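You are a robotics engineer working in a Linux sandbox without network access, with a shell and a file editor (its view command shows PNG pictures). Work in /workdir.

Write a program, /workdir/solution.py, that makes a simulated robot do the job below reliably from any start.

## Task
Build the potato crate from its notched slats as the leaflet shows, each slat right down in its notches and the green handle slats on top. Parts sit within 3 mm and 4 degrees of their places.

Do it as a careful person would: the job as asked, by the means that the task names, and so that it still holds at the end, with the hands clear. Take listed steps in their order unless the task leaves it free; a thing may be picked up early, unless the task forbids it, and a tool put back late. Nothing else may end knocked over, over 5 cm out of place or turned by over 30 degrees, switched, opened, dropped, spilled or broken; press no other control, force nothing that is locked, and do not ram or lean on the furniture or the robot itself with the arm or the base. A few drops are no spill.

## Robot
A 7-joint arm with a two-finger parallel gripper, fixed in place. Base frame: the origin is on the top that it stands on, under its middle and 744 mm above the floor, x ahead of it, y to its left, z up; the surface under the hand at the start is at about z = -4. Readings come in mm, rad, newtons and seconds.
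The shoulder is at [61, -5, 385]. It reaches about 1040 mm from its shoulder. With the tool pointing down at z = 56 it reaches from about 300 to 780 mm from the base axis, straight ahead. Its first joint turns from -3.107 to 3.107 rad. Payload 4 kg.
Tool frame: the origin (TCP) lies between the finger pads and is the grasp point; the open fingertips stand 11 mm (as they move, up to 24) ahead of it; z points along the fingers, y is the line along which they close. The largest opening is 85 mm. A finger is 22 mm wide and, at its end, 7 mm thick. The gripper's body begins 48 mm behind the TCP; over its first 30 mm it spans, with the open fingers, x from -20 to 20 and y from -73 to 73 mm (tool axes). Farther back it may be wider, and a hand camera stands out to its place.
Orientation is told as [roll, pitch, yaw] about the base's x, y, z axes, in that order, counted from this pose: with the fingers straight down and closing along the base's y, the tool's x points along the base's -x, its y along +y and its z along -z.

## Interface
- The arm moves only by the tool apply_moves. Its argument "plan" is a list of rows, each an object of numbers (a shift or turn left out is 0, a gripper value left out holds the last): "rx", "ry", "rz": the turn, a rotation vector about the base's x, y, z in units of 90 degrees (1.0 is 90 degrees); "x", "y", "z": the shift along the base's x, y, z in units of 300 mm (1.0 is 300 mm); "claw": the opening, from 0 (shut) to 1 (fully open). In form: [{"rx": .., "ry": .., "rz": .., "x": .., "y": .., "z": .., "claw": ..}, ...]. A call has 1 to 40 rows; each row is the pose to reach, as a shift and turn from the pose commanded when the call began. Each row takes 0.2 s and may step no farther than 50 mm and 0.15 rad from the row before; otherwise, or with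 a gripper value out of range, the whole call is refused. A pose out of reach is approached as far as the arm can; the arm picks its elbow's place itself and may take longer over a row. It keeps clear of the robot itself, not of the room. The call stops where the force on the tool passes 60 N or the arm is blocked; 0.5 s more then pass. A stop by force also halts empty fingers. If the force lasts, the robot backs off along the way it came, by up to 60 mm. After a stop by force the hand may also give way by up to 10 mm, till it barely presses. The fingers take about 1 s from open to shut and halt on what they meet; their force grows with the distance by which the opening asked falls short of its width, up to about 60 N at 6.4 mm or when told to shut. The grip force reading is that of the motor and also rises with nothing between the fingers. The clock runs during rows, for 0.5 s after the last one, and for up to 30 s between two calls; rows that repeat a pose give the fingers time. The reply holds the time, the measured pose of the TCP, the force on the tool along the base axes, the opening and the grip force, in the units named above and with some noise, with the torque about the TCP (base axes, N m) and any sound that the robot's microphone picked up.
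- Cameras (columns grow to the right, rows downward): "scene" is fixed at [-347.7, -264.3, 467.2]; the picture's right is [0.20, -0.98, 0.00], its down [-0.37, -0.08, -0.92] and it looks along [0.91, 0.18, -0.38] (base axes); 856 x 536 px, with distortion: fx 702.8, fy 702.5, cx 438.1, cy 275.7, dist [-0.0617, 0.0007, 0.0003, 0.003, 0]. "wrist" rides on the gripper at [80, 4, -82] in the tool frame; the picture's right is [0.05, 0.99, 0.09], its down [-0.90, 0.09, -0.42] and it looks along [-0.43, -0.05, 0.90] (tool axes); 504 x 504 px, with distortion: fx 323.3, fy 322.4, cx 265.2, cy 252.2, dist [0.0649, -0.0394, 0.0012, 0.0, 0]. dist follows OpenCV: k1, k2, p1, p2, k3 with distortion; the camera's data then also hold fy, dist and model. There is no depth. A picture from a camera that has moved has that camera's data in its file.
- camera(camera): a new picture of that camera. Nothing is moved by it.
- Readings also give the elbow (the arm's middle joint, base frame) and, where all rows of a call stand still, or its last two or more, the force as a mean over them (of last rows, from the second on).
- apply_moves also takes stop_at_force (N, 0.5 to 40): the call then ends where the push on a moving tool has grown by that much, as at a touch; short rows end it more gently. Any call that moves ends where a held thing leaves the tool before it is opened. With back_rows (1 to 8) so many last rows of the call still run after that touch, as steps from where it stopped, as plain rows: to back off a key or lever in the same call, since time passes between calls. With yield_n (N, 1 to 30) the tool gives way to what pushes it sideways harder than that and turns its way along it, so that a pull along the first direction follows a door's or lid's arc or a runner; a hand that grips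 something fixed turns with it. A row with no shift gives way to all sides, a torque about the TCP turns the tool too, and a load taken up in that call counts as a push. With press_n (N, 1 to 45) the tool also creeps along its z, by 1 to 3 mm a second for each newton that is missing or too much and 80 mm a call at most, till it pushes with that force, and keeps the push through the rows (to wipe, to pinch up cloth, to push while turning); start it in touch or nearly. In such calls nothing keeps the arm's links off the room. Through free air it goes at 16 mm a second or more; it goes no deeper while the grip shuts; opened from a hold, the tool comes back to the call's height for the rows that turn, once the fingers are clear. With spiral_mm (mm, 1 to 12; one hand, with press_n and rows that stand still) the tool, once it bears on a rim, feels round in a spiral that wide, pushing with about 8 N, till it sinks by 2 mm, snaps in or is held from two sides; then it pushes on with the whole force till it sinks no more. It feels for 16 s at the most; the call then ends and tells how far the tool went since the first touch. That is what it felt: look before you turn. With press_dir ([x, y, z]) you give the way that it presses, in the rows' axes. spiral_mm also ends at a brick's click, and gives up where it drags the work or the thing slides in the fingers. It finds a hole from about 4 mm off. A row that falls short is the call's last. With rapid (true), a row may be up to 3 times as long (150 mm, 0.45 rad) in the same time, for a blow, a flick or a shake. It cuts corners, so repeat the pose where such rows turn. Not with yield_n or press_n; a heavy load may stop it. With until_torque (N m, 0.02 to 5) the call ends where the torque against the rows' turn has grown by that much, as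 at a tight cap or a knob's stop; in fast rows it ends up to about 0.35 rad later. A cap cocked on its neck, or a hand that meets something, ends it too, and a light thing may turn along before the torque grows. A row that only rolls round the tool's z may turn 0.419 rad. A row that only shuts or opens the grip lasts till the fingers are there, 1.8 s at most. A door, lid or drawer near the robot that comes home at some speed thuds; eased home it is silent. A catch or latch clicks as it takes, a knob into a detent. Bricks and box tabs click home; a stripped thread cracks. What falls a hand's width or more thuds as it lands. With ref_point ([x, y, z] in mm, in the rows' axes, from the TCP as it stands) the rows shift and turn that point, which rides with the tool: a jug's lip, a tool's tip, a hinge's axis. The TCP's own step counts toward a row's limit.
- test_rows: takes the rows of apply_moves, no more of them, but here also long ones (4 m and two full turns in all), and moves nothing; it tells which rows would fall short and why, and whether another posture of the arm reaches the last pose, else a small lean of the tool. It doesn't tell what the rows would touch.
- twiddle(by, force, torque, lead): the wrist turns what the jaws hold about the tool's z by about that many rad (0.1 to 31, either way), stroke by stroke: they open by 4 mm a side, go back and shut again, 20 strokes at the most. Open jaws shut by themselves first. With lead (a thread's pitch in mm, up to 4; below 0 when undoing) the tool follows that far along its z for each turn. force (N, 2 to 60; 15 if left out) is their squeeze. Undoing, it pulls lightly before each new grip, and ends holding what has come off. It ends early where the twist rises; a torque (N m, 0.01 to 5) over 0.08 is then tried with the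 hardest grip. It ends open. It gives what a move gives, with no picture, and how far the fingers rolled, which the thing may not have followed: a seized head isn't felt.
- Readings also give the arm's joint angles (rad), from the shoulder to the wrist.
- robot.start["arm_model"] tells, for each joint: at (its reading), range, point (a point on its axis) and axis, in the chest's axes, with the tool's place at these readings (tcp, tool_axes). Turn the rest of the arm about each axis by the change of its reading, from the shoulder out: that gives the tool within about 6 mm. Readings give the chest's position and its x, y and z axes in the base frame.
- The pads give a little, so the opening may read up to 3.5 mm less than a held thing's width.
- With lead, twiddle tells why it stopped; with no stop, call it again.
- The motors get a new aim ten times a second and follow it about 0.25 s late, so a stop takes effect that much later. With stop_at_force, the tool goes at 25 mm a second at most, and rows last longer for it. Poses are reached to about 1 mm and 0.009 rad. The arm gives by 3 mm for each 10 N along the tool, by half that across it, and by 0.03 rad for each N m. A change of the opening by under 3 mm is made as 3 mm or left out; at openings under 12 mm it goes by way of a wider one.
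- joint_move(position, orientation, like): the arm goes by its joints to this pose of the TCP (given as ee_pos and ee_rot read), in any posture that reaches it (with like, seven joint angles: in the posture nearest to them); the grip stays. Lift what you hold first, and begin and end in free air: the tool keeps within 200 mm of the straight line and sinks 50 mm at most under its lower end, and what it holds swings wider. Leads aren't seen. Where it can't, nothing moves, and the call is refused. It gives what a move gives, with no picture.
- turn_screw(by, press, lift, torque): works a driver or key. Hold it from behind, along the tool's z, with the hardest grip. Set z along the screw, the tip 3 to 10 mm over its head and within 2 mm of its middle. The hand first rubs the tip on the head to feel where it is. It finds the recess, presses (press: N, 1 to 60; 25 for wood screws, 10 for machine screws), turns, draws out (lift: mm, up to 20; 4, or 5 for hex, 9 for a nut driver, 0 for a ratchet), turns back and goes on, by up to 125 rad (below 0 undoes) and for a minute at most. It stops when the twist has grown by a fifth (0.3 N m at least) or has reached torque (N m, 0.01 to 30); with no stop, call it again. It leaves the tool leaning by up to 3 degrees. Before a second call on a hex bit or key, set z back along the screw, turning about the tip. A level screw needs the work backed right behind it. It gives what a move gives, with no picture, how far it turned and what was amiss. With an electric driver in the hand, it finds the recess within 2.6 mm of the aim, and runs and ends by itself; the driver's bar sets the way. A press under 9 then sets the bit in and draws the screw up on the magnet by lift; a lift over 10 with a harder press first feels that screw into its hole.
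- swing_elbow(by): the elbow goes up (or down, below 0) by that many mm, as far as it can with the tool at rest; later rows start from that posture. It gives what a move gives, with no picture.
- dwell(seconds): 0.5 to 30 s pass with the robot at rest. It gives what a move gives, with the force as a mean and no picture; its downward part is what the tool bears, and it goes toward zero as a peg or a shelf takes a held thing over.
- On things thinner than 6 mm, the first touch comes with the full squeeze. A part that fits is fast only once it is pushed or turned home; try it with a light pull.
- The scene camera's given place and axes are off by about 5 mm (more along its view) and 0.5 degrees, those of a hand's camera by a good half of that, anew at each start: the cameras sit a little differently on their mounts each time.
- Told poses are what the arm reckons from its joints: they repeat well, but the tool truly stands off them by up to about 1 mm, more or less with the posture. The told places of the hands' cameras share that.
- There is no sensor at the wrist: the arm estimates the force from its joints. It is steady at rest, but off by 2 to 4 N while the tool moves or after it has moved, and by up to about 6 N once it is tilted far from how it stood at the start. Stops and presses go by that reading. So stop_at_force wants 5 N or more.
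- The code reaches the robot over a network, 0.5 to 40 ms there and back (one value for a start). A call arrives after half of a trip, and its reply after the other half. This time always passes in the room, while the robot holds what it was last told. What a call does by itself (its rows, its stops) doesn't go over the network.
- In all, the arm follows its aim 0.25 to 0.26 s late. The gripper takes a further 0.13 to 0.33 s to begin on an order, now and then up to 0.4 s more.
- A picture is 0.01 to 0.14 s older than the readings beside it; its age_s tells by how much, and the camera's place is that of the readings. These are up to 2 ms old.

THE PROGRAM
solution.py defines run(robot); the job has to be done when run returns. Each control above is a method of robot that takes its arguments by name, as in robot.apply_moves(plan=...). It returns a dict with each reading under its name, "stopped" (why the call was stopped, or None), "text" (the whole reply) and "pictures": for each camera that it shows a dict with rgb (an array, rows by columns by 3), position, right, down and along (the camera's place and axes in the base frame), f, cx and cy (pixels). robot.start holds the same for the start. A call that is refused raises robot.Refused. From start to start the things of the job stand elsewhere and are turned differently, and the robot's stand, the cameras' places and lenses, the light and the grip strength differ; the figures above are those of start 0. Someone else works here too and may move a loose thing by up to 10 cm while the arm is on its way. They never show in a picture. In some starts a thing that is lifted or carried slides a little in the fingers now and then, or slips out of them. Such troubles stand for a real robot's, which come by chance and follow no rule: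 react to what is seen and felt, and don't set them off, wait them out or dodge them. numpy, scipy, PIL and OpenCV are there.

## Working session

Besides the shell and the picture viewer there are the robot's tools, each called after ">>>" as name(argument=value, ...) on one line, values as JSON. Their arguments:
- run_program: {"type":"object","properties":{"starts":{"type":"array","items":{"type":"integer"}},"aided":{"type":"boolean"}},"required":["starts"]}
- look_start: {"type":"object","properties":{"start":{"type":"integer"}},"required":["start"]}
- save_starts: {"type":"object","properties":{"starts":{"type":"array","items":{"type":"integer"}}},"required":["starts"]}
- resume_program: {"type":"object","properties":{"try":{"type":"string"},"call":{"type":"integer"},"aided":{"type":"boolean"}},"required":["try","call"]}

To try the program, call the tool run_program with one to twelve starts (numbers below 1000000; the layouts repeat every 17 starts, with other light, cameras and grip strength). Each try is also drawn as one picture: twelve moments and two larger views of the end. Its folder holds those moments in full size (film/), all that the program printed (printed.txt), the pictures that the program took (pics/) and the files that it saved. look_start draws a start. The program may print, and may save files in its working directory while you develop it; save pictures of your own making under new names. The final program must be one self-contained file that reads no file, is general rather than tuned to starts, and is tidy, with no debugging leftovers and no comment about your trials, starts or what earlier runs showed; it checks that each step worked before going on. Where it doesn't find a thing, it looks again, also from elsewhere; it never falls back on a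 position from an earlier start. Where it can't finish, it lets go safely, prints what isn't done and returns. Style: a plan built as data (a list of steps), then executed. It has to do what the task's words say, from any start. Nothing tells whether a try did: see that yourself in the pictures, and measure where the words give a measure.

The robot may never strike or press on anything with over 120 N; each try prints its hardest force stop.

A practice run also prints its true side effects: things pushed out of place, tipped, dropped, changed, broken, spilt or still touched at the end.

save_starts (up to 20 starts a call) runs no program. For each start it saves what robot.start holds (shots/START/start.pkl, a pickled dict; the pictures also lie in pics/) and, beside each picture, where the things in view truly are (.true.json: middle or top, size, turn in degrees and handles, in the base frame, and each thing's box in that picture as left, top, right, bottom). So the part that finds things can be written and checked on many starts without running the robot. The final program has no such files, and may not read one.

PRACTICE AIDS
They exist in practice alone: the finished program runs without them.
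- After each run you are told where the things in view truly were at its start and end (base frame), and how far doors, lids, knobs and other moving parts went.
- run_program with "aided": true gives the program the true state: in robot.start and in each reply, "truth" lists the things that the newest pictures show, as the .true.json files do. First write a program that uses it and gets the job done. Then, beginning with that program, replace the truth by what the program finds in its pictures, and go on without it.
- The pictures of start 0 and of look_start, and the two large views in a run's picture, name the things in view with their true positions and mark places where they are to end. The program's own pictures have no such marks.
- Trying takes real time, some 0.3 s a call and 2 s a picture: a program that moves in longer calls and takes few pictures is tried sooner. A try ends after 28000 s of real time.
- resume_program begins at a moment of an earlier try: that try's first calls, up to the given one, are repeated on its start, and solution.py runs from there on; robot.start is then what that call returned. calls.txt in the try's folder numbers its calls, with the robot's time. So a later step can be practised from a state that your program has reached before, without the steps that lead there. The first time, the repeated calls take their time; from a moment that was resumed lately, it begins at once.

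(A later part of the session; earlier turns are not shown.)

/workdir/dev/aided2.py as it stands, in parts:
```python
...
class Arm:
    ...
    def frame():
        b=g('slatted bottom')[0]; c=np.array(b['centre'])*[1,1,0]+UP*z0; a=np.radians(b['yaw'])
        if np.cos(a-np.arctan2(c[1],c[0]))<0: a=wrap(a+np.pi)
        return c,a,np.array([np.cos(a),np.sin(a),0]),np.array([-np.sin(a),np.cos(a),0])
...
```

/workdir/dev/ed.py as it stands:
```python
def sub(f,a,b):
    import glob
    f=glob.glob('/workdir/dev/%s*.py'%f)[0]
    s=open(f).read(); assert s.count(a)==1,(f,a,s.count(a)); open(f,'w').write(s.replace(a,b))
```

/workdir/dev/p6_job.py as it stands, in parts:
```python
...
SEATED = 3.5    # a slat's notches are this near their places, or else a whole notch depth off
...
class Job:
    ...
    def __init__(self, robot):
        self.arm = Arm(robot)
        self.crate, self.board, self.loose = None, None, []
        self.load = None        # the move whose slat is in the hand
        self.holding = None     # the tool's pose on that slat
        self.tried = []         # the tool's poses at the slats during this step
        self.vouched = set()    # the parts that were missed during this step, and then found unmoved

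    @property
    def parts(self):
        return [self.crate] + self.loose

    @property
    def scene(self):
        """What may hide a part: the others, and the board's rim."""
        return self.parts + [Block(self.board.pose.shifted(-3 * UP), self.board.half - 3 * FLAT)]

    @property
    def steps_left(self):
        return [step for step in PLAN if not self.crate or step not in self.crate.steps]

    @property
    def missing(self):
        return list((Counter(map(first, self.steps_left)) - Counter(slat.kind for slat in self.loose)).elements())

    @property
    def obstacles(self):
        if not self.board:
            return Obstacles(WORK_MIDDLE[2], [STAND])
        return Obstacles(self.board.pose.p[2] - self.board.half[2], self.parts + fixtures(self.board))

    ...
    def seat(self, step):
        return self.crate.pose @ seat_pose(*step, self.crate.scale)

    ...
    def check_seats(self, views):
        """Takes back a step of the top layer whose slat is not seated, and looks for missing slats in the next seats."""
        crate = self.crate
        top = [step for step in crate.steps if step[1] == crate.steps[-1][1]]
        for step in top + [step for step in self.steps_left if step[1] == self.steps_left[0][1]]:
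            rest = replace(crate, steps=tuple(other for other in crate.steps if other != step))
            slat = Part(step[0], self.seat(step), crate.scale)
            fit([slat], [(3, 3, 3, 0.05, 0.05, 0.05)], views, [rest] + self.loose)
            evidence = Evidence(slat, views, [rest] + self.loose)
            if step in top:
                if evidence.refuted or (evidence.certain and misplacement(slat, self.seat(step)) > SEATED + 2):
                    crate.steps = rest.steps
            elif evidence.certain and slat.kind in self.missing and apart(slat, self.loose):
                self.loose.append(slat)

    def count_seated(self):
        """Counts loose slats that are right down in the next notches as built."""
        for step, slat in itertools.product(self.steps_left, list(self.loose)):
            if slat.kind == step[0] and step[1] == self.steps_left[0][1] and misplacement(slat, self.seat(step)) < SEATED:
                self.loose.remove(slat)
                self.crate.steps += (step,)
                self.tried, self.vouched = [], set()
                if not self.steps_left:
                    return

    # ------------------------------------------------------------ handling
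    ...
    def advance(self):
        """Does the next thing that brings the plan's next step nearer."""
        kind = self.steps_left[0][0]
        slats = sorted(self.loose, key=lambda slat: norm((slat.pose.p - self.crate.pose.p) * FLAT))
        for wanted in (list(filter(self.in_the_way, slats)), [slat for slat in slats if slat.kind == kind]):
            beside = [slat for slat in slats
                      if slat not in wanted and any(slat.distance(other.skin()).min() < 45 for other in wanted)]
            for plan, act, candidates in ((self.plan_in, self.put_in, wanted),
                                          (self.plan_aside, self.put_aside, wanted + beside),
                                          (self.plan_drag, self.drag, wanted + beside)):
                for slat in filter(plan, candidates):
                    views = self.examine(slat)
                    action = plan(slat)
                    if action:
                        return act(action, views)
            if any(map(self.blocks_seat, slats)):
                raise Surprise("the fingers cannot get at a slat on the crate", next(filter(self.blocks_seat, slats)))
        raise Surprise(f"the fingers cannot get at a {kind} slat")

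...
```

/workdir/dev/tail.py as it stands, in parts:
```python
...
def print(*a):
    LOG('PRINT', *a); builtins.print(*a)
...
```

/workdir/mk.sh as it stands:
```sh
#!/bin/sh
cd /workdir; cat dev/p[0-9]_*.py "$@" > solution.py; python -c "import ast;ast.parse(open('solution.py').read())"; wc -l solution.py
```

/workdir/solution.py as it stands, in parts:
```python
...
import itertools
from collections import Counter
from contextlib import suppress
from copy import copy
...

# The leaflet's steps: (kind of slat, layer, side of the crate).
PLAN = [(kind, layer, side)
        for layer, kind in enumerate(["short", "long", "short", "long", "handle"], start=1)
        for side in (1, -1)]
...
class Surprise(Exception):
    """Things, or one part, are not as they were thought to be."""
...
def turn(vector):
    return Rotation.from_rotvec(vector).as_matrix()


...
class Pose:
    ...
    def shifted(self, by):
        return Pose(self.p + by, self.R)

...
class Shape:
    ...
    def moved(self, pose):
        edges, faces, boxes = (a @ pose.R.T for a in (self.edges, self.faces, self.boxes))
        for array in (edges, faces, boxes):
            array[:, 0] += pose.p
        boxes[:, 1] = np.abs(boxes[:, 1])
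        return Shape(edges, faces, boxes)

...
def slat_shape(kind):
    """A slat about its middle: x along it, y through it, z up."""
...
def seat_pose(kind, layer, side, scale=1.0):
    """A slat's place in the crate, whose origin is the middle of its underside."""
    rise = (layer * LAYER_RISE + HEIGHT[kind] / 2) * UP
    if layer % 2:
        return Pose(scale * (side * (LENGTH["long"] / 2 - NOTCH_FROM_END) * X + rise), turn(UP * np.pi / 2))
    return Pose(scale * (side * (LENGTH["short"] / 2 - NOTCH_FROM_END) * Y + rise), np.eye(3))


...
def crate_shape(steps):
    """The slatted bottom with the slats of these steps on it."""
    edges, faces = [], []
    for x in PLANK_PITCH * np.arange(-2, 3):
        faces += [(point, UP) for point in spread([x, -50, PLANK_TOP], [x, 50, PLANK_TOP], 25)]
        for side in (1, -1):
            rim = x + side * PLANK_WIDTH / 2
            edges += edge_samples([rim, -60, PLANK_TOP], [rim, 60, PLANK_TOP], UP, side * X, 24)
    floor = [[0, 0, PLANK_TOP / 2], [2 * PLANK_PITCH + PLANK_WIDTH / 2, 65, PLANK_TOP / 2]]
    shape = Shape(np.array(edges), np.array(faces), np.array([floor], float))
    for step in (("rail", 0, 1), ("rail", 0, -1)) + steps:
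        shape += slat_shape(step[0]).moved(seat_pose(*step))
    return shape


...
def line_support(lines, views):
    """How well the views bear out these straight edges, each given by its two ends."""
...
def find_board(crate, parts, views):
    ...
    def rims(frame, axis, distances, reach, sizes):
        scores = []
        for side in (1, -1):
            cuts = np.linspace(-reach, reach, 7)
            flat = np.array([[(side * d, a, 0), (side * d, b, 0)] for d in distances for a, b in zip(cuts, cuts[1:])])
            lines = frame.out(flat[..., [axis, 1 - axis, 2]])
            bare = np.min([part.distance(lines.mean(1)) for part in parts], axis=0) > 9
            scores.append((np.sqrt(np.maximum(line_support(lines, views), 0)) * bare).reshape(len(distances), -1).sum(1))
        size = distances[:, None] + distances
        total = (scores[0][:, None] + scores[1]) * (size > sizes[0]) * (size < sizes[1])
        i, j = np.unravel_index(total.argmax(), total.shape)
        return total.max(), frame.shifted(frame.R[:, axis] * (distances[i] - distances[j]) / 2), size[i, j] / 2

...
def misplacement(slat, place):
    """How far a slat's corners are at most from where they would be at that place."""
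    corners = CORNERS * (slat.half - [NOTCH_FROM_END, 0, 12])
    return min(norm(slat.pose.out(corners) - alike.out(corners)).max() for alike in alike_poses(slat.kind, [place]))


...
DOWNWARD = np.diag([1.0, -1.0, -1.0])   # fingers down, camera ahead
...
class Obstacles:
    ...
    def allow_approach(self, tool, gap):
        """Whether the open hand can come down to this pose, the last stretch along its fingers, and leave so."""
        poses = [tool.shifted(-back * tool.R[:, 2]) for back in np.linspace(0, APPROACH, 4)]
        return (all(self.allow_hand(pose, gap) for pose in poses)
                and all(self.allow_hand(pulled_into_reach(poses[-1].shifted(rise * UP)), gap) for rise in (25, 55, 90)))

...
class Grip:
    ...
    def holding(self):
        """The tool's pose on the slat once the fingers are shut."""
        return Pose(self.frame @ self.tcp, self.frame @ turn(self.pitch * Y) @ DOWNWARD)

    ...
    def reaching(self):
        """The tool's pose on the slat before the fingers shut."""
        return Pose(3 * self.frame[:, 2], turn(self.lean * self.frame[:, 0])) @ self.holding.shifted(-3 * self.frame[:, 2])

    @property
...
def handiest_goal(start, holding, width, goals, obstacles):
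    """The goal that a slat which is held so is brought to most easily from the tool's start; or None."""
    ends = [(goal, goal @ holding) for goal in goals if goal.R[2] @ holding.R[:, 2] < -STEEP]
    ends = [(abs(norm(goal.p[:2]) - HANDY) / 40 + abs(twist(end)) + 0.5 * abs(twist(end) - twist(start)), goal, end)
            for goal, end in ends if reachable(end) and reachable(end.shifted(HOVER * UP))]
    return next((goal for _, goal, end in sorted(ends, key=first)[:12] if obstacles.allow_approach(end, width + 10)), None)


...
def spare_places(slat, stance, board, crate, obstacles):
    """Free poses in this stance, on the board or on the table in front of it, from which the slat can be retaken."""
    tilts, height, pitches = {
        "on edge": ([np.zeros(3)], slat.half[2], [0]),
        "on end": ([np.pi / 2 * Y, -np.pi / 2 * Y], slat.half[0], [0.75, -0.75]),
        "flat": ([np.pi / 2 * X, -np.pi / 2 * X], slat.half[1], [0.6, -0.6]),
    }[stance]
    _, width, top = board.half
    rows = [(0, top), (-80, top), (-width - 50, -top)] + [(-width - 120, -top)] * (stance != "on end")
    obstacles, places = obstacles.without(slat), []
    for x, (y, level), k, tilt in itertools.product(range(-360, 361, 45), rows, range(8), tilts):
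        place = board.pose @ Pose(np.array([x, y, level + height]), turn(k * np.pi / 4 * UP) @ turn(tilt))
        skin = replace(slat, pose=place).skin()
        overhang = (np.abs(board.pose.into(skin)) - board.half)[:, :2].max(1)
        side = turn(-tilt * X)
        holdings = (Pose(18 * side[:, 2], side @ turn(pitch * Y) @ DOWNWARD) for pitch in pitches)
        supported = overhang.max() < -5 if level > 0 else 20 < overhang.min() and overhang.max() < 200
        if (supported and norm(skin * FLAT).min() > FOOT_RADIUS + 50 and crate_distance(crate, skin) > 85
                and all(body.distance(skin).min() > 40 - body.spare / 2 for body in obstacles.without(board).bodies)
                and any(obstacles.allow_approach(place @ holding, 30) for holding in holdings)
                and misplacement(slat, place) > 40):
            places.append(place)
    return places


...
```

```bash
cd /workdir && cat > /tmp/e.py <<'EOF'
exec(open('/workdir/dev/ed.py').read())
sub('p6', "# the parts that were missed during this step, and then found unmoved", "# the parts that a search has found unmoved during this step")
sub('p3', '''            scores.append((np.sqrt(np.maximum(line_support(lines, views), 0)) * bare).reshape(len(distances), -1).sum(1))
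''', '''            support = np.sqrt(np.maximum(line_support(lines, views), 0)) * bare
            scores.append(support.reshape(len(distances), -1).sum(1))
''')
sub('p5', '''        return Pose(3 * self.frame[:, 2], turn(self.lean * self.frame[:, 0])) @ self.holding.shifted(-3 * self.frame[:, 2])
''', '''        pivot = 3 * self.frame[:, 2]
        return Pose(pivot, turn(self.lean * self.frame[:, 0])) @ self.holding.shifted(-pivot)
''')
sub('p5', '''    return next((goal for _, goal, end in sorted(ends, key=first)[:12] if obstacles.allow_approach(end, width + 10)), None)
''', '''    best = sorted(ends, key=first)[:12]
    return next((goal for _, goal, end in best if obstacles.allow_approach(end, width + 10)), None)
''')
sub('p6', '''"""Takes back a step of the top layer whose slat is not seated, and looks for missing slats in the next seats."""''',
 '''"""Takes back the top layer's steps whose slats aren't seated, and looks for missing slats in the next seats."""''')
sub('p6', '''            if slat.kind == step[0] and step[1] == self.steps_left[0][1] and misplacement(slat, self.seat(step)) < SEATED:
''', '''            if slat.kind == step.kind and step in self.open_steps and misplacement(slat, self.seat(step)) < SEATED:
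''')
sub('p6', '''                self.tried, self.vouched = [], set()
                if not self.steps_left:
                    return
''', '''                self.tried, self.vouched = [], set()
''')
sub('p6', '''    @property
    def missing(self):
        return list((Counter(map(first, self.steps_left)) - Counter(slat.kind for slat in self.loose)).elements())
''', '''    @property
    def open_steps(self):
        """The steps left in the layer that is being built."""
        left = self.steps_left
        return [step for step in left if step.layer == left[0].layer]

    @property
    def missing(self):
        needed = Counter(step.kind for step in self.steps_left)
        return list((needed - Counter(slat.kind for slat in self.loose)).elements())
''')
sub('p6', '''        top = [step for step in crate.steps if step[1] == crate.steps[-1][1]]
        for step in top + [step for step in self.steps_left if step[1] == self.steps_left[0][1]]:
''', '''        top = [step for step in crate.steps if step.layer == crate.steps[-1].layer]
        for step in top + self.open_steps:
''')
sub('p1', '''# The leaflet's steps: (kind of slat, layer, side of the crate).
PLAN = [(kind, layer, side)
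''', '''# The leaflet's steps: a kind of slat goes into a layer, on one side of the crate.
Step = namedtuple("Step", "kind layer side")
PLAN = [Step(kind, layer, side)
''')
sub('p1', "from collections import Counter\n", "from collections import Counter, namedtuple\n")
sub('p1', '''    for step in (("rail", 0, 1), ("rail", 0, -1)) + steps:
        shape += slat_shape(step[0]).moved(seat_pose(*step))
''', '''    for step in (Step("rail", 0, 1), Step("rail", 0, -1)) + steps:
        shape += slat_shape(step.kind).moved(seat_pose(*step))
''')
sub('p5', '''        side = turn(-tilt * X)
        holdings = (Pose(18 * side[:, 2], side @ turn(pitch * Y) @ DOWNWARD) for pitch in pitches)
''', '''        frame = turn(-tilt) if stance == "flat" else np.eye(3)      # a flat slat is retaken by its edges
        holdings = (Pose(18 * frame[:, 2], frame @ turn(pitch * Y) @ DOWNWARD) for pitch in pitches)
''')
sub('p6', '''raise Surprise(f"the fingers cannot get at a {kind} slat")''', '''raise Surprise(f"no {kind} slat is found that the fingers can get at")''')
import re
p='/workdir/dev/p6_job.py'; s=open(p).read()
s=s.replace('self.steps_left[0][0]','self.steps_left[0].kind'); s=re.sub(r'\bstep\[0\]','step.kind',s); open(p,'w').write(s)
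EOF
python /tmp/e.py && ./mk.sh && awk 'length>120{print FILENAME": "FNR": "length}' dev/p[0-9]_*.py; grep -n "step\[" solution.py
python - <<'EOF'
import ast,re,collections
s=open('/workdir/solution.py').read()
t=ast.parse(s)
names=set()
for n in ast.walk(t):
    if isinstance(n,(ast.FunctionDef,ast.ClassDef)): names.add(n.name)
    elif isinstance(n,ast.Name) and isinstance(n.ctx,ast.Store): names.add(n.id)
    elif isinstance(n,ast.Attribute) and isinstance(n.ctx,ast.Store): names.add(n.attr)
    elif isinstance(n,ast.alias): names.add(n.asname or n.name)
    elif isinstance(n,ast.arg): names.add(n.arg)
print([n for n in names if len(re.findall(r'\b'+n+r'\b',s))<2])
for f in ast.walk(t):
    if isinstance(f,ast.FunctionDef):
        st={n.id for n in ast.walk(f) if isinstance(n,ast.Name) and isinstance(n.ctx,ast.Store)}|{a.arg for a in f.args.args}
        ld={n.id for n in ast.walk(f) if isinstance(n,ast.Name) and isinstance(n.ctx,ast.Load)}
        u=st-ld-{'_','self'}
        if u: print(f.name,u)
print(re.findall(r'open\(|pickle|np\.load|imread',s))
EOF
```

```text
1686 solution.py
537:        for part, move in zip(parts, step[:count].reshape(-1, 6)):
539:            part.scale *= 1 + step[count]
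541:            mount.correction = mount.correction @ Pose(step[-6:-3], turn(step[-3:]))
['run', '__matmul__', '__add__']
[]
```

>>> run_program(starts=[204,205,206,207,208,209,210,211,212,213,214,215])

```text
start 204: the program ran to its end; ended at 507 s after 302 calls; force stops 0; side effects: none; picture: runs/025_start204/film.png
truly, at the start (base frame, mm): slatted bottom middle [535.0, 64.0, 30.0], turned -129.0 degrees; short slat middle [783.0, 271.0, 30.0], turned -48.0 degrees; short slat middle [751.0, 242.0, 30.0], turned -48.0 degrees; long slat middle [210.0, -193.0, 3.0], turned 130.0 degrees; long slat middle [324.0, -135.0, 30.0], turned 146.0 degrees; short slat middle [700.0, 242.0, 30.0], turned 127.0 degrees; short slat middle [686.0, 184.0, 30.0], turned -48.0 degrees; long slat middle [370.0, -59.0, 30.0], turned -48.0 degrees; long slat middle [402.0, -30.0, 30.0], turned -48.0 degrees; handle slat middle [816.0, 300.0, 36.0], turned -48.0 degrees; handle slat middle [463.0, 171.0, 36.0], turned -138.0 degrees
truly, at the end (base frame, mm): slatted bottom middle [536.0, 63.0, 30.0], turned -129.0 degrees; short slat middle [606.0, 148.0, 116.0], turned -39.0 degrees; short slat middle [468.0, -24.0, 116.0], turned -39.0 degrees; long slat middle [479.0, 109.0, 145.0], turned 51.0 degrees; long slat middle [595.0, 15.0, 145.0], turned -129.0 degrees; short slat middle [606.0, 149.0, 59.0], turned 141.0 degrees; short slat middle [467.0, -23.0, 59.0], turned -39.0 degrees; long slat middle [595.0, 16.0, 87.0], turned 51.0 degrees; long slat middle [479.0, 109.0, 87.0], turned 51.0 degrees; handle slat middle [607.0, 148.0, 180.0], turned -39.0 degrees; handle slat middle [468.0, -24.0, 180.0], turned 141.0 degrees; leaflet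 middle [708.0, -127.0, 128.0], turned -138.0 degrees; crate parts board middle [536.0, 90.0, 1.0], turned -138.0 degrees
The crate is built.

start 205: the program ran to its end; ended at 414 s after 255 calls; force stops 0; side effects: none; picture: runs/025_start205/film.png
truly, at the start (base frame, mm): slatted bottom middle [510.0, 15.0, 24.0], turned -36.0 degrees; short slat middle [259.0, 199.0, 24.0], turned 54.0 degrees; short slat middle [303.0, 178.0, 24.0], turned 46.0 degrees; long slat middle [722.0, -277.0, 24.0], turned -126.0 degrees; long slat middle [710.0, -207.0, 24.0], turned -124.0 degrees; short slat middle [331.0, 147.0, 24.0], turned 54.0 degrees; short slat middle [366.0, 121.0, 24.0], turned 54.0 degrees; long slat middle [676.0, -142.0, 24.0], turned 54.0 degrees; long slat middle [641.0, -116.0, 24.0], turned 54.0 degrees; handle slat middle [223.0, 226.0, 30.0], turned 54.0 degrees; handle slat middle [432.0, -91.0, 30.0], turned -36.0 degrees; crate parts board middle [493.0, -8.0, -4.0], turned -36.0 degrees; leaflet middle [664.0, 214.0, 123.0], turned -38.0 degrees
truly, at the end (base frame, mm): slatted bottom middle [510.0, 15.0, 24.0], turned -36.0 degrees; short slat middle [424.0, 79.0, 107.0], turned 54.0 degrees; short slat middle [596.0, -47.0, 107.0], turned 54.0 degrees; long slat middle [468.0, -42.0, 135.0], turned -36.0 degrees; long slat middle [552.0, 73.0, 135.0], turned 144.0 degrees; short slat middle [425.0, 79.0, 52.0], turned 54.0 degrees; short slat middle [596.0, -47.0, 52.0], turned 54.0 degrees; long slat middle [468.0, -42.0, 80.0], turned -36.0 degrees; long slat middle [553.0, 74.0, 80.0], turned -36.0 degrees; handle slat middle [424.0, 79.0, 169.0], turned 54.0 degrees; handle slat middle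 [596.0, -47.0, 169.0], turned 54.0 degrees; crate parts board middle [493.0, -8.0, -4.0], turned -36.0 degrees; leaflet middle [664.0, 214.0, 123.0], turned -38.0 degrees
The crate is built.

start 206: the program ran to its end; ended at 416 s after 258 calls; force stops 0; side effects: none; picture: runs/025_start206/film.png
truly, at the start (base frame, mm): slatted bottom middle [513.0, 24.0, 31.0], turned -32.0 degrees; short slat middle [271.0, 217.0, 31.0], turned 56.0 degrees; short slat middle [308.0, 193.0, 31.0], turned 56.0 degrees; long slat middle [778.0, -158.0, 31.0], turned 56.0 degrees; long slat middle [741.0, -133.0, 31.0], turned 56.0 degrees; short slat middle [345.0, 168.0, 31.0], turned 56.0 degrees; short slat middle [382.0, 143.0, 31.0], turned 56.0 degrees; long slat middle [704.0, -108.0, 31.0], turned 56.0 degrees; long slat middle [667.0, -84.0, 31.0], turned 56.0 degrees; handle slat middle [234.0, 242.0, 37.0], turned 56.0 degrees; handle slat middle [455.0, -69.0, 37.0], turned -34.0 degrees
truly, at the end (base frame, mm): slatted bottom middle [514.0, 24.0, 31.0], turned -32.0 degrees; short slat middle [426.0, 81.0, 113.0], turned 58.0 degrees; short slat middle [602.0, -30.0, 113.0], turned 58.0 degrees; long slat middle [477.0, -33.0, 140.0], turned 148.0 degrees; long slat middle [551.0, 85.0, 140.0], turned -32.0 degrees; short slat middle [426.0, 80.0, 58.0], turned 58.0 degrees; short slat middle [602.0, -31.0, 58.0], turned 58.0 degrees; long slat middle [477.0, -34.0, 85.0], turned -32.0 degrees; long slat middle [551.0, 84.0, 85.0], turned -32.0 degrees; handle slat middle [426.0, 81.0, 173.0], turned 58.0 degrees; handle slat middle [602.0, -29.0, 173.0], turned 58.0 degrees; crate parts board middle [515.0, 19.0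, 4.0], turned -34.0 degrees; leaflet middle [665.0, 262.0, 131.0], turned -37.0 degrees
The crate is built.

start 207: the program ran to its end; ended at 701 s after 428 calls; force stops 0; side effects: none; picture: runs/025_start207/film.png
truly, at the start (base frame, mm): slatted bottom middle [536.0, 41.0, 27.0], turned -133.0 degrees; short slat middle [759.0, 250.0, 27.0], turned -49.0 degrees; short slat middle [725.0, 220.0, 27.0], turned -49.0 degrees; long slat middle [215.0, -196.0, 27.0], turned -79.0 degrees; long slat middle [295.0, -116.0, 27.0], turned -49.0 degrees; short slat middle [691.0, 191.0, 27.0], turned -49.0 degrees; short slat middle [658.0, 161.0, 27.0], turned -49.0 degrees; long slat middle [329.0, -87.0, 27.0], turned -49.0 degrees; long slat middle [363.0, -57.0, 27.0], turned -49.0 degrees; handle slat middle [793.0, 279.0, 33.0], turned -49.0 degrees; handle slat middle [433.0, 144.0, 33.0], turned -139.0 degrees; crate parts board middle [503.0, 64.0, 0.0], turned -139.0 degrees
truly, at the end (base frame, mm): slatted bottom middle [536.0, 40.0, 27.0], turned -133.0 degrees; short slat middle [606.0, 117.0, 109.0], turned -43.0 degrees; short slat middle [465.0, -35.0, 109.0], turned -43.0 degrees; long slat middle [587.0, -7.0, 136.0], turned 47.0 degrees; long slat middle [484.0, 89.0, 81.0], turned 47.0 degrees; short slat middle [606.0, 117.0, 54.0], turned -43.0 degrees; short slat middle [464.0, -35.0, 54.0], turned -43.0 degrees; long slat middle [587.0, -7.0, 81.0], turned 47.0 degrees; long slat middle [484.0, 89.0, 136.0], turned -133.0 degrees; handle slat middle [606.0, 117.0, 169.0], turned -43.0 degrees; handle slat middle [464.0, -35.0, 169.0], turned 137.0 degrees; crate parts board middle [503.0, 64.0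, 0.0], turned -139.0 degrees; leaflet middle [700.0, -144.0, 127.0], turned -137.0 degrees
Looking again: the slat slipped out of the fingers.
Looking again: the fingers met something.
Looking again: the slat slipped out of the fingers.
The crate is built.

start 208: the program ran to its end; ended at 401 s after 243 calls; force stops 0; side effects: none; picture: runs/025_start208/film.png
truly, at the start (base frame, mm): slatted bottom middle [513.0, 131.0, 27.0], turned -128.0 degrees; short slat middle [703.0, 378.0, 27.0], turned -38.0 degrees; short slat middle [676.0, 343.0, 27.0], turned -38.0 degrees; long slat middle [280.0, -93.0, 27.0], turned -45.0 degrees; long slat middle [324.0, -67.0, 27.0], turned -38.0 degrees; short slat middle [649.0, 308.0, 27.0], turned -38.0 degrees; short slat middle [622.0, 273.0, 27.0], turned -38.0 degrees; long slat middle [351.0, -32.0, 27.0], turned -38.0 degrees; long slat middle [378.0, 4.0, 27.0], turned -38.0 degrees; handle slat middle [730.0, 413.0, 33.0], turned -38.0 degrees; handle slat middle [405.0, 214.0, 33.0], turned -128.0 degrees; leaflet middle [713.0, -13.0, 126.0], turned -126.0 degrees
truly, at the end (base frame, mm): slatted bottom middle [513.0, 132.0, 27.0], turned -127.0 degrees; short slat middle [579.0, 219.0, 112.0], turned -37.0 degrees; short slat middle [448.0, 46.0, 112.0], turned -37.0 degrees; long slat middle [455.0, 177.0, 140.0], turned 53.0 degrees; long slat middle [572.0, 89.0, 140.0], turned 53.0 degrees; short slat middle [579.0, 219.0, 55.0], turned -37.0 degrees; short slat middle [448.0, 46.0, 55.0], turned -37.0 degrees; long slat middle [455.0, 177.0, 83.0], turned 53.0 degrees; long slat middle [572.0, 88.0, 83.0], turned 53.0 degrees; handle slat middle [579.0,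 220.0, 175.0], turned -37.0 degrees; handle slat middle [449.0, 46.0, 175.0], turned 143.0 degrees; leaflet middle [713.0, -13.0, 126.0], turned -126.0 degrees; crate parts board middle [490.0, 149.0, -1.0], turned -128.0 degrees
The crate is built.

start 209: the program ran to its end; ended at 447 s after 271 calls; force stops 0; side effects: none; picture: runs/025_start209/film.png
truly, at the start (base frame, mm): slatted bottom middle [548.0, -26.0, 33.0], turned -35.0 degrees; short slat middle [305.0, 146.0, 33.0], turned 55.0 degrees; short slat middle [340.0, 122.0, 33.0], turned 55.0 degrees; long slat middle [841.0, -231.0, 33.0], turned 38.0 degrees; long slat middle [744.0, -200.0, 33.0], turned 55.0 degrees; short slat middle [374.0, 97.0, 33.0], turned 55.0 degrees; short slat middle [409.0, 73.0, 33.0], turned 55.0 degrees; long slat middle [710.0, -175.0, 33.0], turned 55.0 degrees; long slat middle [655.0, -160.0, 33.0], turned -121.0 degrees; handle slat middle [270.0, 171.0, 39.0], turned 55.0 degrees; handle slat middle [471.0, -135.0, 39.0], turned -35.0 degrees; leaflet middle [694.0, 177.0, 130.0], turned -37.0 degrees; crate parts board middle [532.0, -49.0, 4.0], turned -35.0 degrees
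truly, at the end (base frame, mm): slatted bottom middle [549.0, -26.0, 33.0], turned -35.0 degrees; short slat middle [456.0, 40.0, 122.0], turned 55.0 degrees; short slat middle [642.0, -91.0, 122.0], turned 55.0 degrees; long slat middle [505.0, -89.0, 152.0], turned -35.0 degrees; long slat middle [505.0, -88.0, 92.0], turned 145.0 degrees; short slat middle [456.0, 40.0, 63.0], turned 55.0 degrees; short slat middle [642.0, -91.0, 63.0], turned 55.0 degrees; long slat middle [593.0, 37.0, 92.0], turned -35.0 degrees; long slat middle [593.0, 37.0, 152.0], turned 145.0 degrees; handle slat middle [456.0, 39.0, 188.0], turned 55.0 degrees; handle slat middle [643.0, -92.0, 188.0], turned 55.0 degrees; crate parts board middle [532.0, -49.0, 4.0], turned -35.0 degrees; leaflet middle [694.0, 177.0, 130.0], turned -37.0 degrees
The crate is built.

start 210: the program ran to its end; ended at 513 s after 319 calls; force stops 0; side effects: none; picture: runs/025_start210/film.png
truly, at the start (base frame, mm): slatted bottom middle [575.0, -24.0, 28.0], turned -36.0 degrees; short slat middle [334.0, 153.0, 28.0], turned 54.0 degrees; short slat middle [368.0, 128.0, 28.0], turned 54.0 degrees; long slat middle [803.0, -228.0, 28.0], turned 54.0 degrees; long slat middle [769.0, -203.0, 28.0], turned 54.0 degrees; short slat middle [376.0, 90.0, 28.0], turned 51.0 degrees; short slat middle [437.0, 77.0, 28.0], turned 54.0 degrees; long slat middle [734.0, -177.0, 28.0], turned 54.0 degrees; long slat middle [700.0, -152.0, 28.0], turned 54.0 degrees; handle slat middle [300.0, 178.0, 34.0], turned 54.0 degrees; handle slat middle [494.0, -136.0, 34.0], turned -36.0 degrees; crate parts board middle [558.0, -48.0, 2.0], turned -36.0 degrees; leaflet middle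 [734.0, 173.0, 129.0], turned -34.0 degrees
truly, at the end (base frame, mm): slatted bottom middle [577.0, -24.0, 28.0], turned -36.0 degrees; short slat middle [659.0, -84.0, 108.0], turned 54.0 degrees; short slat middle [496.0, 36.0, 55.0], turned 54.0 degrees; long slat middle [537.0, -79.0, 134.0], turned 143.0 degrees; long slat middle [618.0, 30.0, 134.0], turned 143.0 degrees; short slat middle [659.0, -84.0, 55.0], turned 54.0 degrees; short slat middle [496.0, 36.0, 108.0], turned -126.0 degrees; long slat middle [537.0, -79.0, 81.0], turned -36.0 degrees; long slat middle [618.0, 30.0, 81.0], turned -36.0 degrees; handle slat middle [496.0, 36.0, 166.0], turned 53.0 degrees; handle slat middle [659.0, -84.0, 166.0], turned 53.0 degrees; crate parts board middle [558.0, -48.0, 2.0], turned -36.0 degrees; leaflet middle [734.0, 173.0, 129.0], turned -34.0 degrees
Looking again: the slat slipped out of the fingers.
The crate is built.

start 211: the program ran to its end; ended at 430 s after 262 calls; force stops 0; side effects: none; picture: runs/025_start211/film.png
truly, at the start (base frame, mm): slatted bottom middle [545.0, 136.0, 29.0], turned -134.0 degrees; short slat middle [754.0, 349.0, 29.0], turned -44.0 degrees; short slat middle [724.0, 319.0, 29.0], turned -44.0 degrees; long slat middle [257.0, -78.0, 29.0], turned -34.0 degrees; long slat middle [342.0, -30.0, 29.0], turned -44.0 degrees; short slat middle [693.0, 279.0, 29.0], turned -44.0 degrees; short slat middle [665.0, 258.0, 29.0], turned -44.0 degrees; long slat middle [372.0, 1.0, 29.0], turned -44.0 degrees; long slat middle [401.0, 31.0, 29.0], turned -44.0 degrees; handle slat middle [784.0, 379.0, 34.0], turned -44.0 degrees; handle slat middle [447.0, 232.0, 34.0],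 turned -134.0 degrees; crate parts board middle [524.0, 156.0, 1.0], turned -134.0 degrees
truly, at the end (base frame, mm): slatted bottom middle [547.0, 136.0, 29.0], turned -135.0 degrees; short slat middle [620.0, 211.0, 111.0], turned -44.0 degrees; short slat middle [473.0, 61.0, 111.0], turned -44.0 degrees; long slat middle [496.0, 185.0, 138.0], turned 45.0 degrees; long slat middle [597.0, 87.0, 138.0], turned 45.0 degrees; short slat middle [620.0, 210.0, 56.0], turned -44.0 degrees; short slat middle [473.0, 61.0, 56.0], turned -44.0 degrees; long slat middle [496.0, 185.0, 83.0], turned 46.0 degrees; long slat middle [597.0, 87.0, 83.0], turned 46.0 degrees; handle slat middle [620.0, 210.0, 171.0], turned -44.0 degrees; handle slat middle [473.0, 62.0, 171.0], turned 136.0 degrees; leaflet middle [707.0, -46.0, 128.0], turned -135.0 degrees; crate parts board middle [524.0, 156.0, 1.0], turned -134.0 degrees
Looking again: the slat slipped out of the fingers.
The crate is built.

start 212: the program ran to its end; ended at 507 s after 329 calls; force stops 0; side effects: none; picture: runs/025_start212/film.png
truly, at the start (base frame, mm): slatted bottom middle [574.0, -39.0, 33.0], turned -37.0 degrees; short slat middle [332.0, 142.0, 33.0], turned 53.0 degrees; short slat middle [367.0, 116.0, 33.0], turned 53.0 degrees; long slat middle [864.0, -291.0, 33.0], turned 53.0 degrees; long slat middle [767.0, -219.0, 33.0], turned 53.0 degrees; short slat middle [401.0, 91.0, 33.0], turned 53.0 degrees; short slat middle [408.0, 41.0, 33.0], turned 49.0 degrees; long slat middle [732.0, -194.0, 33.0], turned 53.0 degrees; long slat middle [698.0, -168.0, 33.0], turned 53.0 degrees; handle slat middle [298.0, 168.0, 40.0], turned 53.0 degrees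; handle slat middle [493.0, -146.0, 40.0], turned -37.0 degrees; leaflet middle [707.0, 181.0, 131.0], turned -35.0 degrees; crate parts board middle [556.0, -62.0, 4.0], turned -37.0 degrees
truly, at the end (base frame, mm): slatted bottom middle [574.0, -38.0, 33.0], turned -37.0 degrees; short slat middle [485.0, 30.0, 123.0], turned 53.0 degrees; short slat middle [666.0, -107.0, 123.0], turned 53.0 degrees; long slat middle [530.0, -100.0, 152.0], turned 143.0 degrees; long slat middle [622.0, 22.0, 152.0], turned 143.0 degrees; short slat middle [484.0, 30.0, 63.0], turned 53.0 degrees; short slat middle [666.0, -107.0, 63.0], turned 53.0 degrees; long slat middle [529.0, -100.0, 93.0], turned -37.0 degrees; long slat middle [621.0, 22.0, 93.0], turned -37.0 degrees; handle slat middle [485.0, 29.0, 188.0], turned 53.0 degrees; handle slat middle [667.0, -108.0, 188.0], turned 53.0 degrees; crate parts board middle [556.0, -62.0, 4.0], turned -37.0 degrees; leaflet middle [707.0, 181.0, 131.0], turned -35.0 degrees
Looking again: the slat does not go into its notches.
The crate is built.

start 213: the program ran to its end; ended at 398 s after 241 calls; force stops 0; side effects: none; picture: runs/025_start213/film.png
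truly, at the start (base frame, mm): slatted bottom middle [538.0, -35.0, 29.0], turned -143.0 degrees; short slat middle [782.0, 148.0, 29.0], turned -53.0 degrees; short slat middle [747.0, 122.0, 29.0], turned -53.0 degrees; long slat middle [272.0, -196.0, 29.0], turned -53.0 degrees; long slat middle [307.0, -170.0, 29.0], turned -53.0 degrees; short slat middle [712.0, 96.0, 29.0], turned -53.0 degrees; short slat middle [677.0, 70.0, 29.0], turned -53.0 degrees; long slat middle [342.0, -144.0, 29.0], turned -53.0 degrees; long slat middle [376.0, -118.0, 29.0], turned -53.0 degrees; handle slat middle [816.0, 174.0, 35.0], turned -53.0 degrees; handle slat middle [455.0, 76.0, 35.0], turned -143.0 degrees; crate parts board middle [520.0, -11.0, 3.0], turned -143.0 degrees; leaflet middle [712.0, -222.0, 129.0], turned -144.0 degrees
truly, at the end (base frame, mm): slatted bottom middle [538.0, -34.0, 29.0], turned -143.0 degrees; short slat middle [619.0, 27.0, 108.0], turned -53.0 degrees; short slat middle [459.0, -94.0, 108.0], turned -53.0 degrees; long slat middle [498.0, 20.0, 134.0], turned 37.0 degrees; long slat middle [580.0, -88.0, 134.0], turned 37.0 degrees; short slat middle [619.0, 26.0, 55.0], turned -53.0 degrees; short slat middle [459.0, -95.0, 55.0], turned -53.0 degrees; long slat middle [498.0, 20.0, 82.0], turned 37.0 degrees; long slat middle [580.0, -88.0, 82.0], turned 37.0 degrees; handle slat middle [619.0, 26.0, 166.0], turned -53.0 degrees; handle slat middle [459.0, -94.0, 166.0], turned 127.0 degrees; crate parts board middle [520.0, -11.0, 3.0], turned -143.0 degrees; leaflet middle [712.0, -222.0, 129.0], turned -144.0 degrees
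The crate is built.

start 214: the program ran to its end; ended at 398 s after 242 calls; force stops 0; side effects: none; picture: runs/025_start214/film.png
truly, at the start (base frame, mm): slatted bottom middle [511.0, 91.0, 28.0], turned 47.0 degrees; short slat middle [741.0, 335.0, 28.0], turned -42.0 degrees; short slat middle [711.0, 302.0, 28.0], turned -42.0 degrees; long slat middle [256.0, -60.0, 28.0], turned 140.0 degrees; long slat middle [331.0, -75.0, 28.0], turned -42.0 degrees; short slat middle [682.0, 269.0, 28.0], turned -42.0 degrees; short slat middle [652.0, 237.0, 28.0], turned -42.0 degrees; long slat middle [360.0, -42.0, 28.0], turned -42.0 degrees; long slat middle [390.0, -10.0, 28.0], turned -42.0 degrees; handle slat middle [770.0, 367.0, 34.0], turned -42.0 degrees; handle slat middle [432.0, 198.0, 34.0], turned -132.0 degrees; leaflet middle [741.0, -57.0, 129.0], turned -132.0 degrees; crate parts board middle [512.0, 125.0, 2.0], turned -132.0 degrees
truly, at the end (base frame, mm): slatted bottom middle [512.0, 90.0, 28.0], turned 47.0 degrees; short slat middle [581.0, 164.0, 107.0], turned -43.0 degrees; short slat middle [443.0, 18.0, 107.0], turned -43.0 degrees; long slat middle [463.0, 137.0, 133.0], turned -133.0 degrees; long slat middle [562.0, 45.0, 133.0], turned 47.0 degrees; short slat middle [580.0, 164.0, 54.0], turned -43.0 degrees; short slat middle [443.0, 17.0, 54.0], turned -43.0 degrees; long slat middle [462.0, 137.0, 81.0], turned 47.0 degrees; long slat middle [561.0, 45.0, 81.0], turned 47.0 degrees; handle slat middle [581.0, 164.0, 165.0], turned -43.0 degrees; handle slat middle [443.0, 18.0, 165.0], turned 137.0 degrees; leaflet middle [741.0, -57.0, 129.0], turned -132.0 degrees; crate parts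 board middle [512.0, 125.0, 2.0], turned -132.0 degrees
The crate is built.

start 215: the program ran to its end; ended at 509 s after 308 calls; force stops 0; side effects: none; picture: runs/025_start215/film.png
truly, at the start (base frame, mm): slatted bottom middle [546.0, 209.0, 29.0], turned -13.0 degrees; short slat middle [237.0, 282.0, 29.0], turned 77.0 degrees; short slat middle [281.0, 272.0, 29.0], turned 77.0 degrees; long slat middle [886.0, 118.0, 29.0], turned 70.0 degrees; long slat middle [808.0, 117.0, 29.0], turned 77.0 degrees; short slat middle [325.0, 261.0, 29.0], turned 77.0 degrees; short slat middle [369.0, 251.0, 29.0], turned 77.0 degrees; long slat middle [764.0, 127.0, 29.0], turned 77.0 degrees; long slat middle [720.0, 138.0, 29.0], turned 77.0 degrees; handle slat middle [194.0, 292.0, 35.0], turned 77.0 degrees; handle slat middle [514.0, 75.0, 35.0], turned -13.0 degrees; crate parts board middle [539.0, 180.0, 0.0], turned -13.0 degrees; leaflet middle [606.0, 452.0, 127.0], turned -15.0 degrees
truly, at the end (base frame, mm): slatted bottom middle [521.0, 209.0, 29.0], turned -13.0 degrees; short slat middle [413.0, 234.0, 116.0], turned 77.0 degrees; short slat middle [630.0, 183.0, 116.0], turned 77.0 degrees; long slat middle [505.0, 135.0, 145.0], turned 167.0 degrees; long slat middle [539.0, 281.0, 145.0], turned 167.0 degrees; short slat middle [413.0, 234.0, 58.0], turned 77.0 degrees; short slat middle [629.0, 184.0, 58.0], turned 77.0 degrees; long slat middle [504.0, 135.0, 87.0], turned 167.0 degrees; long slat middle [538.0, 281.0, 87.0], turned -13.0 degrees; handle slat middle [414.0, 234.0, 180.0], turned 77.0 degrees; handle slat middle [630.0, 183.0, 180.0], turned 77.0 degrees; crate parts board middle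 [539.0, 180.0, 0.0], turned -13.0 degrees
Looking again: the slat slipped out of the fingers.
Looking again: the crate has moved.
The crate is built.
```

```bash
cd /workdir; ls runs/025_start215 runs/025_start215/film; ls runs/025_start215/pics | wc -l; ls runs/025_start215/pics | head -4; head -c 900 runs/025_start215/calls.txt; cat runs/025_start215/printed.txt; cp solution.py dev/final_025.py
```

```text
runs/025_start215:
calls.txt
film
film.png
pics
printed.txt
solution.py

runs/025_start215/film:
00_0s.png
01_33s.png
02_58s.png
03_90s.png
04_117s.png
05_147s.png
06_178s.png
07_222s.png
08_280s.png
09_346s.png
10_430s.png
11_509s.png
186
000_scene.json
000_scene.png
000_wrist.json
000_wrist.png
1 1.1 s apply_moves
2 1.9 s apply_moves
3 4.2 s swing_elbow
4 13.1 s joint_move
5 16.4 s apply_moves
6 16.4 s camera
7 19.2 s apply_moves
8 19.2 s camera
9 22.1 s apply_moves
10 22.2 s camera
11 24.9 s apply_moves
12 24.9 s camera
13 32.8 s apply_moves
14 32.8 s camera
15 34.9 s apply_moves
16 35.0 s camera
17 36.7 s apply_moves
18 36.7 s camera
19 38.9 s apply_moves
20 38.9 s camera
21 41.0 s apply_moves
22 41.1 s camera
23 43.2 s apply_moves
24 43.2 s camera
25 45.4 s apply_moves
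26 45.4 s camera
27 47.4 s apply_moves
28 47.4 s camera
29 51.9 s apply_moves
30 51.9 s camera
31 56.9 s apply_moves
32 58.4 s apply_moves
33 58.4 s camera
34 71.6 s apply_moves
35 72.4 s apply_moves
36 72.4 s camera
37 74.3 s apply_moves
38 76.6 s apply_moves
39 76.6 s camera
40 79.6 s apply_moves
41 80.9 s apply_moves
42 84.8 s apply_moves
43 84.8 s camera
44 85.6 s apply_moves
45 88.0 s apply_moves
46 88.7 Looking again: the slat slipped out of the fingers.
Looking again: the crate has moved.
The crate is built.
```

View /workdir/runs/025_start215/film.png

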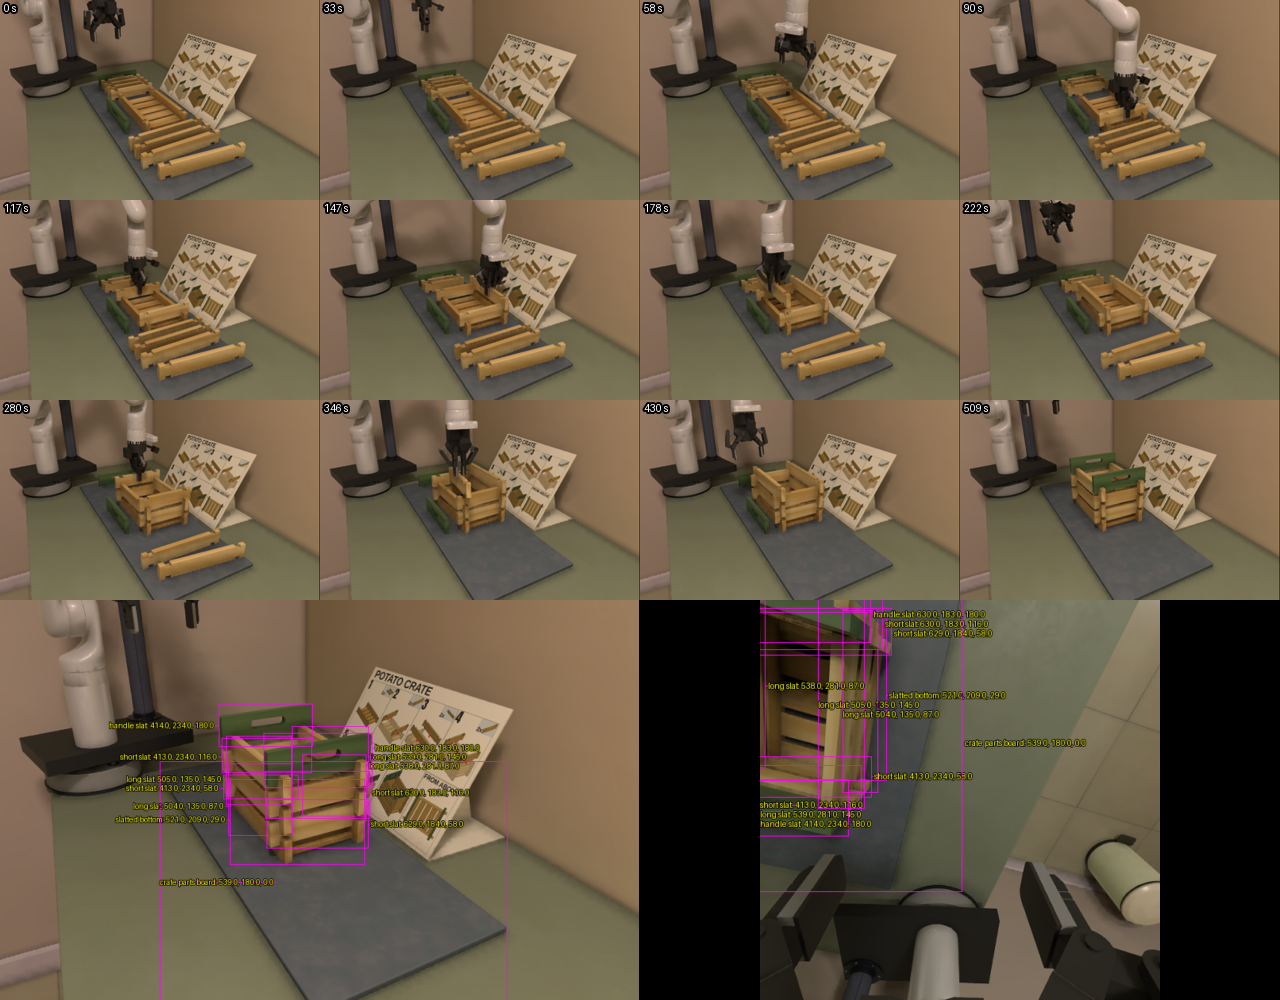

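```bash
cd /workdir && ./mk.sh dev/tail.py
```

```text
1760 solution.py
```

>>> run_program(starts=[215,212,207], aided=true)

```text
start 215: the program crashed; ended at 410 s after 253 calls; force stops 0; side effects: none; picture: runs/026_start215/film.png
truly, at the start (base frame, mm): slatted bottom middle [546.0, 209.0, 29.0], turned -13.0 degrees; short slat middle [237.0, 282.0, 29.0], turned 77.0 degrees; short slat middle [281.0, 272.0, 29.0], turned 77.0 degrees; long slat middle [886.0, 118.0, 29.0], turned 70.0 degrees; long slat middle [808.0, 117.0, 29.0], turned 77.0 degrees; short slat middle [325.0, 261.0, 29.0], turned 77.0 degrees; short slat middle [369.0, 251.0, 29.0], turned 77.0 degrees; long slat middle [764.0, 127.0, 29.0], turned 77.0 degrees; long slat middle [720.0, 138.0, 29.0], turned 77.0 degrees; handle slat middle [194.0, 292.0, 35.0], turned 77.0 degrees; handle slat middle [514.0, 75.0, 35.0], turned -13.0 degrees; crate parts board middle [539.0, 180.0, 0.0], turned -13.0 degrees; leaflet middle [606.0, 452.0, 127.0], turned -15.0 degrees
truly, at the end (base frame, mm): slatted bottom middle [548.0, 210.0, 29.0], turned -13.0 degrees; short slat middle [440.0, 235.0, 116.0], turned 77.0 degrees; short slat middle [657.0, 184.0, 116.0], turned 77.0 degrees; long slat middle [531.0, 137.0, 145.0], turned 167.0 degrees; long slat middle [566.0, 282.0, 145.0], turned 167.0 degrees; short slat middle [440.0, 235.0, 58.0], turned 77.0 degrees; short slat middle [656.0, 184.0, 58.0], turned 77.0 degrees; long slat middle [531.0, 136.0, 87.0], turned 167.0 degrees; long slat middle [565.0, 282.0, 87.0], turned -13.0 degrees; handle slat middle [440.0, 234.0, 180.0], turned 77.0 degrees; handle slat middle [657.0, 184.0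, 180.0], turned 77.0 degrees; crate parts board middle [539.0, 180.0, 0.0], turned -13.0 degrees
The crate is built.
Traceback (most recent call last):
  File "solution.py", line 1760, in run
    finally: pickle.dump((spy.start, spy.log), open('log.pkl', 'wb'))
             ~~~~~~~~~~~^^^^^^^^^^^^^^^^^^^^^^^^^^^^^^^^^^^^^^^^^^^^^
_pickle.PicklingError: Can't pickle <class '<run_path>.Step'>: import of module '<run_path>' failed

start 212: the program crashed; ended at 511 s after 329 calls; force stops 0; side effects: none; picture: runs/026_start212/film.png
truly, at the start (base frame, mm): slatted bottom middle [574.0, -39.0, 33.0], turned -37.0 degrees; short slat middle [332.0, 142.0, 33.0], turned 53.0 degrees; short slat middle [367.0, 116.0, 33.0], turned 53.0 degrees; long slat middle [864.0, -291.0, 33.0], turned 53.0 degrees; long slat middle [767.0, -219.0, 33.0], turned 53.0 degrees; short slat middle [401.0, 91.0, 33.0], turned 53.0 degrees; short slat middle [408.0, 41.0, 33.0], turned 49.0 degrees; long slat middle [732.0, -194.0, 33.0], turned 53.0 degrees; long slat middle [698.0, -168.0, 33.0], turned 53.0 degrees; handle slat middle [298.0, 168.0, 40.0], turned 53.0 degrees; handle slat middle [493.0, -146.0, 40.0], turned -37.0 degrees; leaflet middle [707.0, 181.0, 131.0], turned -35.0 degrees; crate parts board middle [556.0, -62.0, 4.0], turned -37.0 degrees
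truly, at the end (base frame, mm): slatted bottom middle [574.0, -38.0, 33.0], turned -37.0 degrees; short slat middle [484.0, 29.0, 123.0], turned 53.0 degrees; short slat middle [667.0, -106.0, 123.0], turned 54.0 degrees; long slat middle [530.0, -101.0, 152.0], turned -36.0 degrees; long slat middle [621.0, 23.0, 152.0], turned 144.0 degrees; short slat middle [483.0, 30.0, 63.0], turned 53.0 degrees; short slat middle [666.0, -106.0, 63.0], turned 53.0 degrees; long slat middle [529.0, -100.0, 93.0], turned -36.0 degrees; long slat middle [621.0, 23.0, 93.0], turned -36.0 degrees; handle slat middle [484.0, 29.0, 188.0], turned 54.0 degrees; handle slat middle [667.0, -106.0, 188.0], turned 54.0 degrees; crate parts board middle [556.0, -61.0, 4.0], turned -37.0 degrees; leaflet middle [707.0, 181.0, 131.0], turned -35.0 degrees
Looking again: the slat does not go into its notches.
The crate is built.
Traceback (most recent call last):
  File "solution.py", line 1760, in run
    finally: pickle.dump((spy.start, spy.log), open('log.pkl', 'wb'))
             ~~~~~~~~~~~^^^^^^^^^^^^^^^^^^^^^^^^^^^^^^^^^^^^^^^^^^^^^
_pickle.PicklingError: Can't pickle <class '<run_path>.Step'>: import of module '<run_path>' failed

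start 207: the program crashed; ended at 411 s after 256 calls; force stops 0; side effects: none; picture: runs/026_start207/film.png
truly, at the start (base frame, mm): slatted bottom middle [536.0, 41.0, 27.0], turned -133.0 degrees; short slat middle [759.0, 250.0, 27.0], turned -49.0 degrees; short slat middle [725.0, 220.0, 27.0], turned -49.0 degrees; long slat middle [215.0, -196.0, 27.0], turned -79.0 degrees; long slat middle [295.0, -116.0, 27.0], turned -49.0 degrees; short slat middle [691.0, 191.0, 27.0], turned -49.0 degrees; short slat middle [658.0, 161.0, 27.0], turned -49.0 degrees; long slat middle [329.0, -87.0, 27.0], turned -49.0 degrees; long slat middle [363.0, -57.0, 27.0], turned -49.0 degrees; handle slat middle [793.0, 279.0, 33.0], turned -49.0 degrees; handle slat middle [433.0, 144.0, 33.0], turned -139.0 degrees; crate parts board middle [503.0, 64.0, 0.0], turned -139.0 degrees
truly, at the end (base frame, mm): slatted bottom middle [536.0, 41.0, 27.0], turned -133.0 degrees; short slat middle [607.0, 117.0, 109.0], turned -43.0 degrees; short slat middle [465.0, -35.0, 109.0], turned -43.0 degrees; long slat middle [485.0, 89.0, 136.0], turned 47.0 degrees; long slat middle [588.0, -7.0, 136.0], turned 47.0 degrees; short slat middle [607.0, 117.0, 54.0], turned -43.0 degrees; short slat middle [465.0, -35.0, 54.0], turned -43.0 degrees; long slat middle [485.0, 89.0, 81.0], turned 47.0 degrees; long slat middle [588.0, -7.0, 81.0], turned 47.0 degrees; handle slat middle [607.0, 117.0, 169.0], turned -43.0 degrees; handle slat middle [465.0, -35.0, 169.0], turned 137.0 degrees; crate parts board middle [503.0, 64.0, 0.0], turned -139.0 degrees; leaflet middle [700.0, -144.0, 127.0], turned -137.0 degrees
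The crate is built.
Traceback (most recent call last):
  File "solution.py", line 1760, in run
    finally: pickle.dump((spy.start, spy.log), open('log.pkl', 'wb'))
             ~~~~~~~~~~~^^^^^^^^^^^^^^^^^^^^^^^^^^^^^^^^^^^^^^^^^^^^^
_pickle.PicklingError: Can't pickle <class '<run_path>.Step'>: import of module '<run_path>' failed
```

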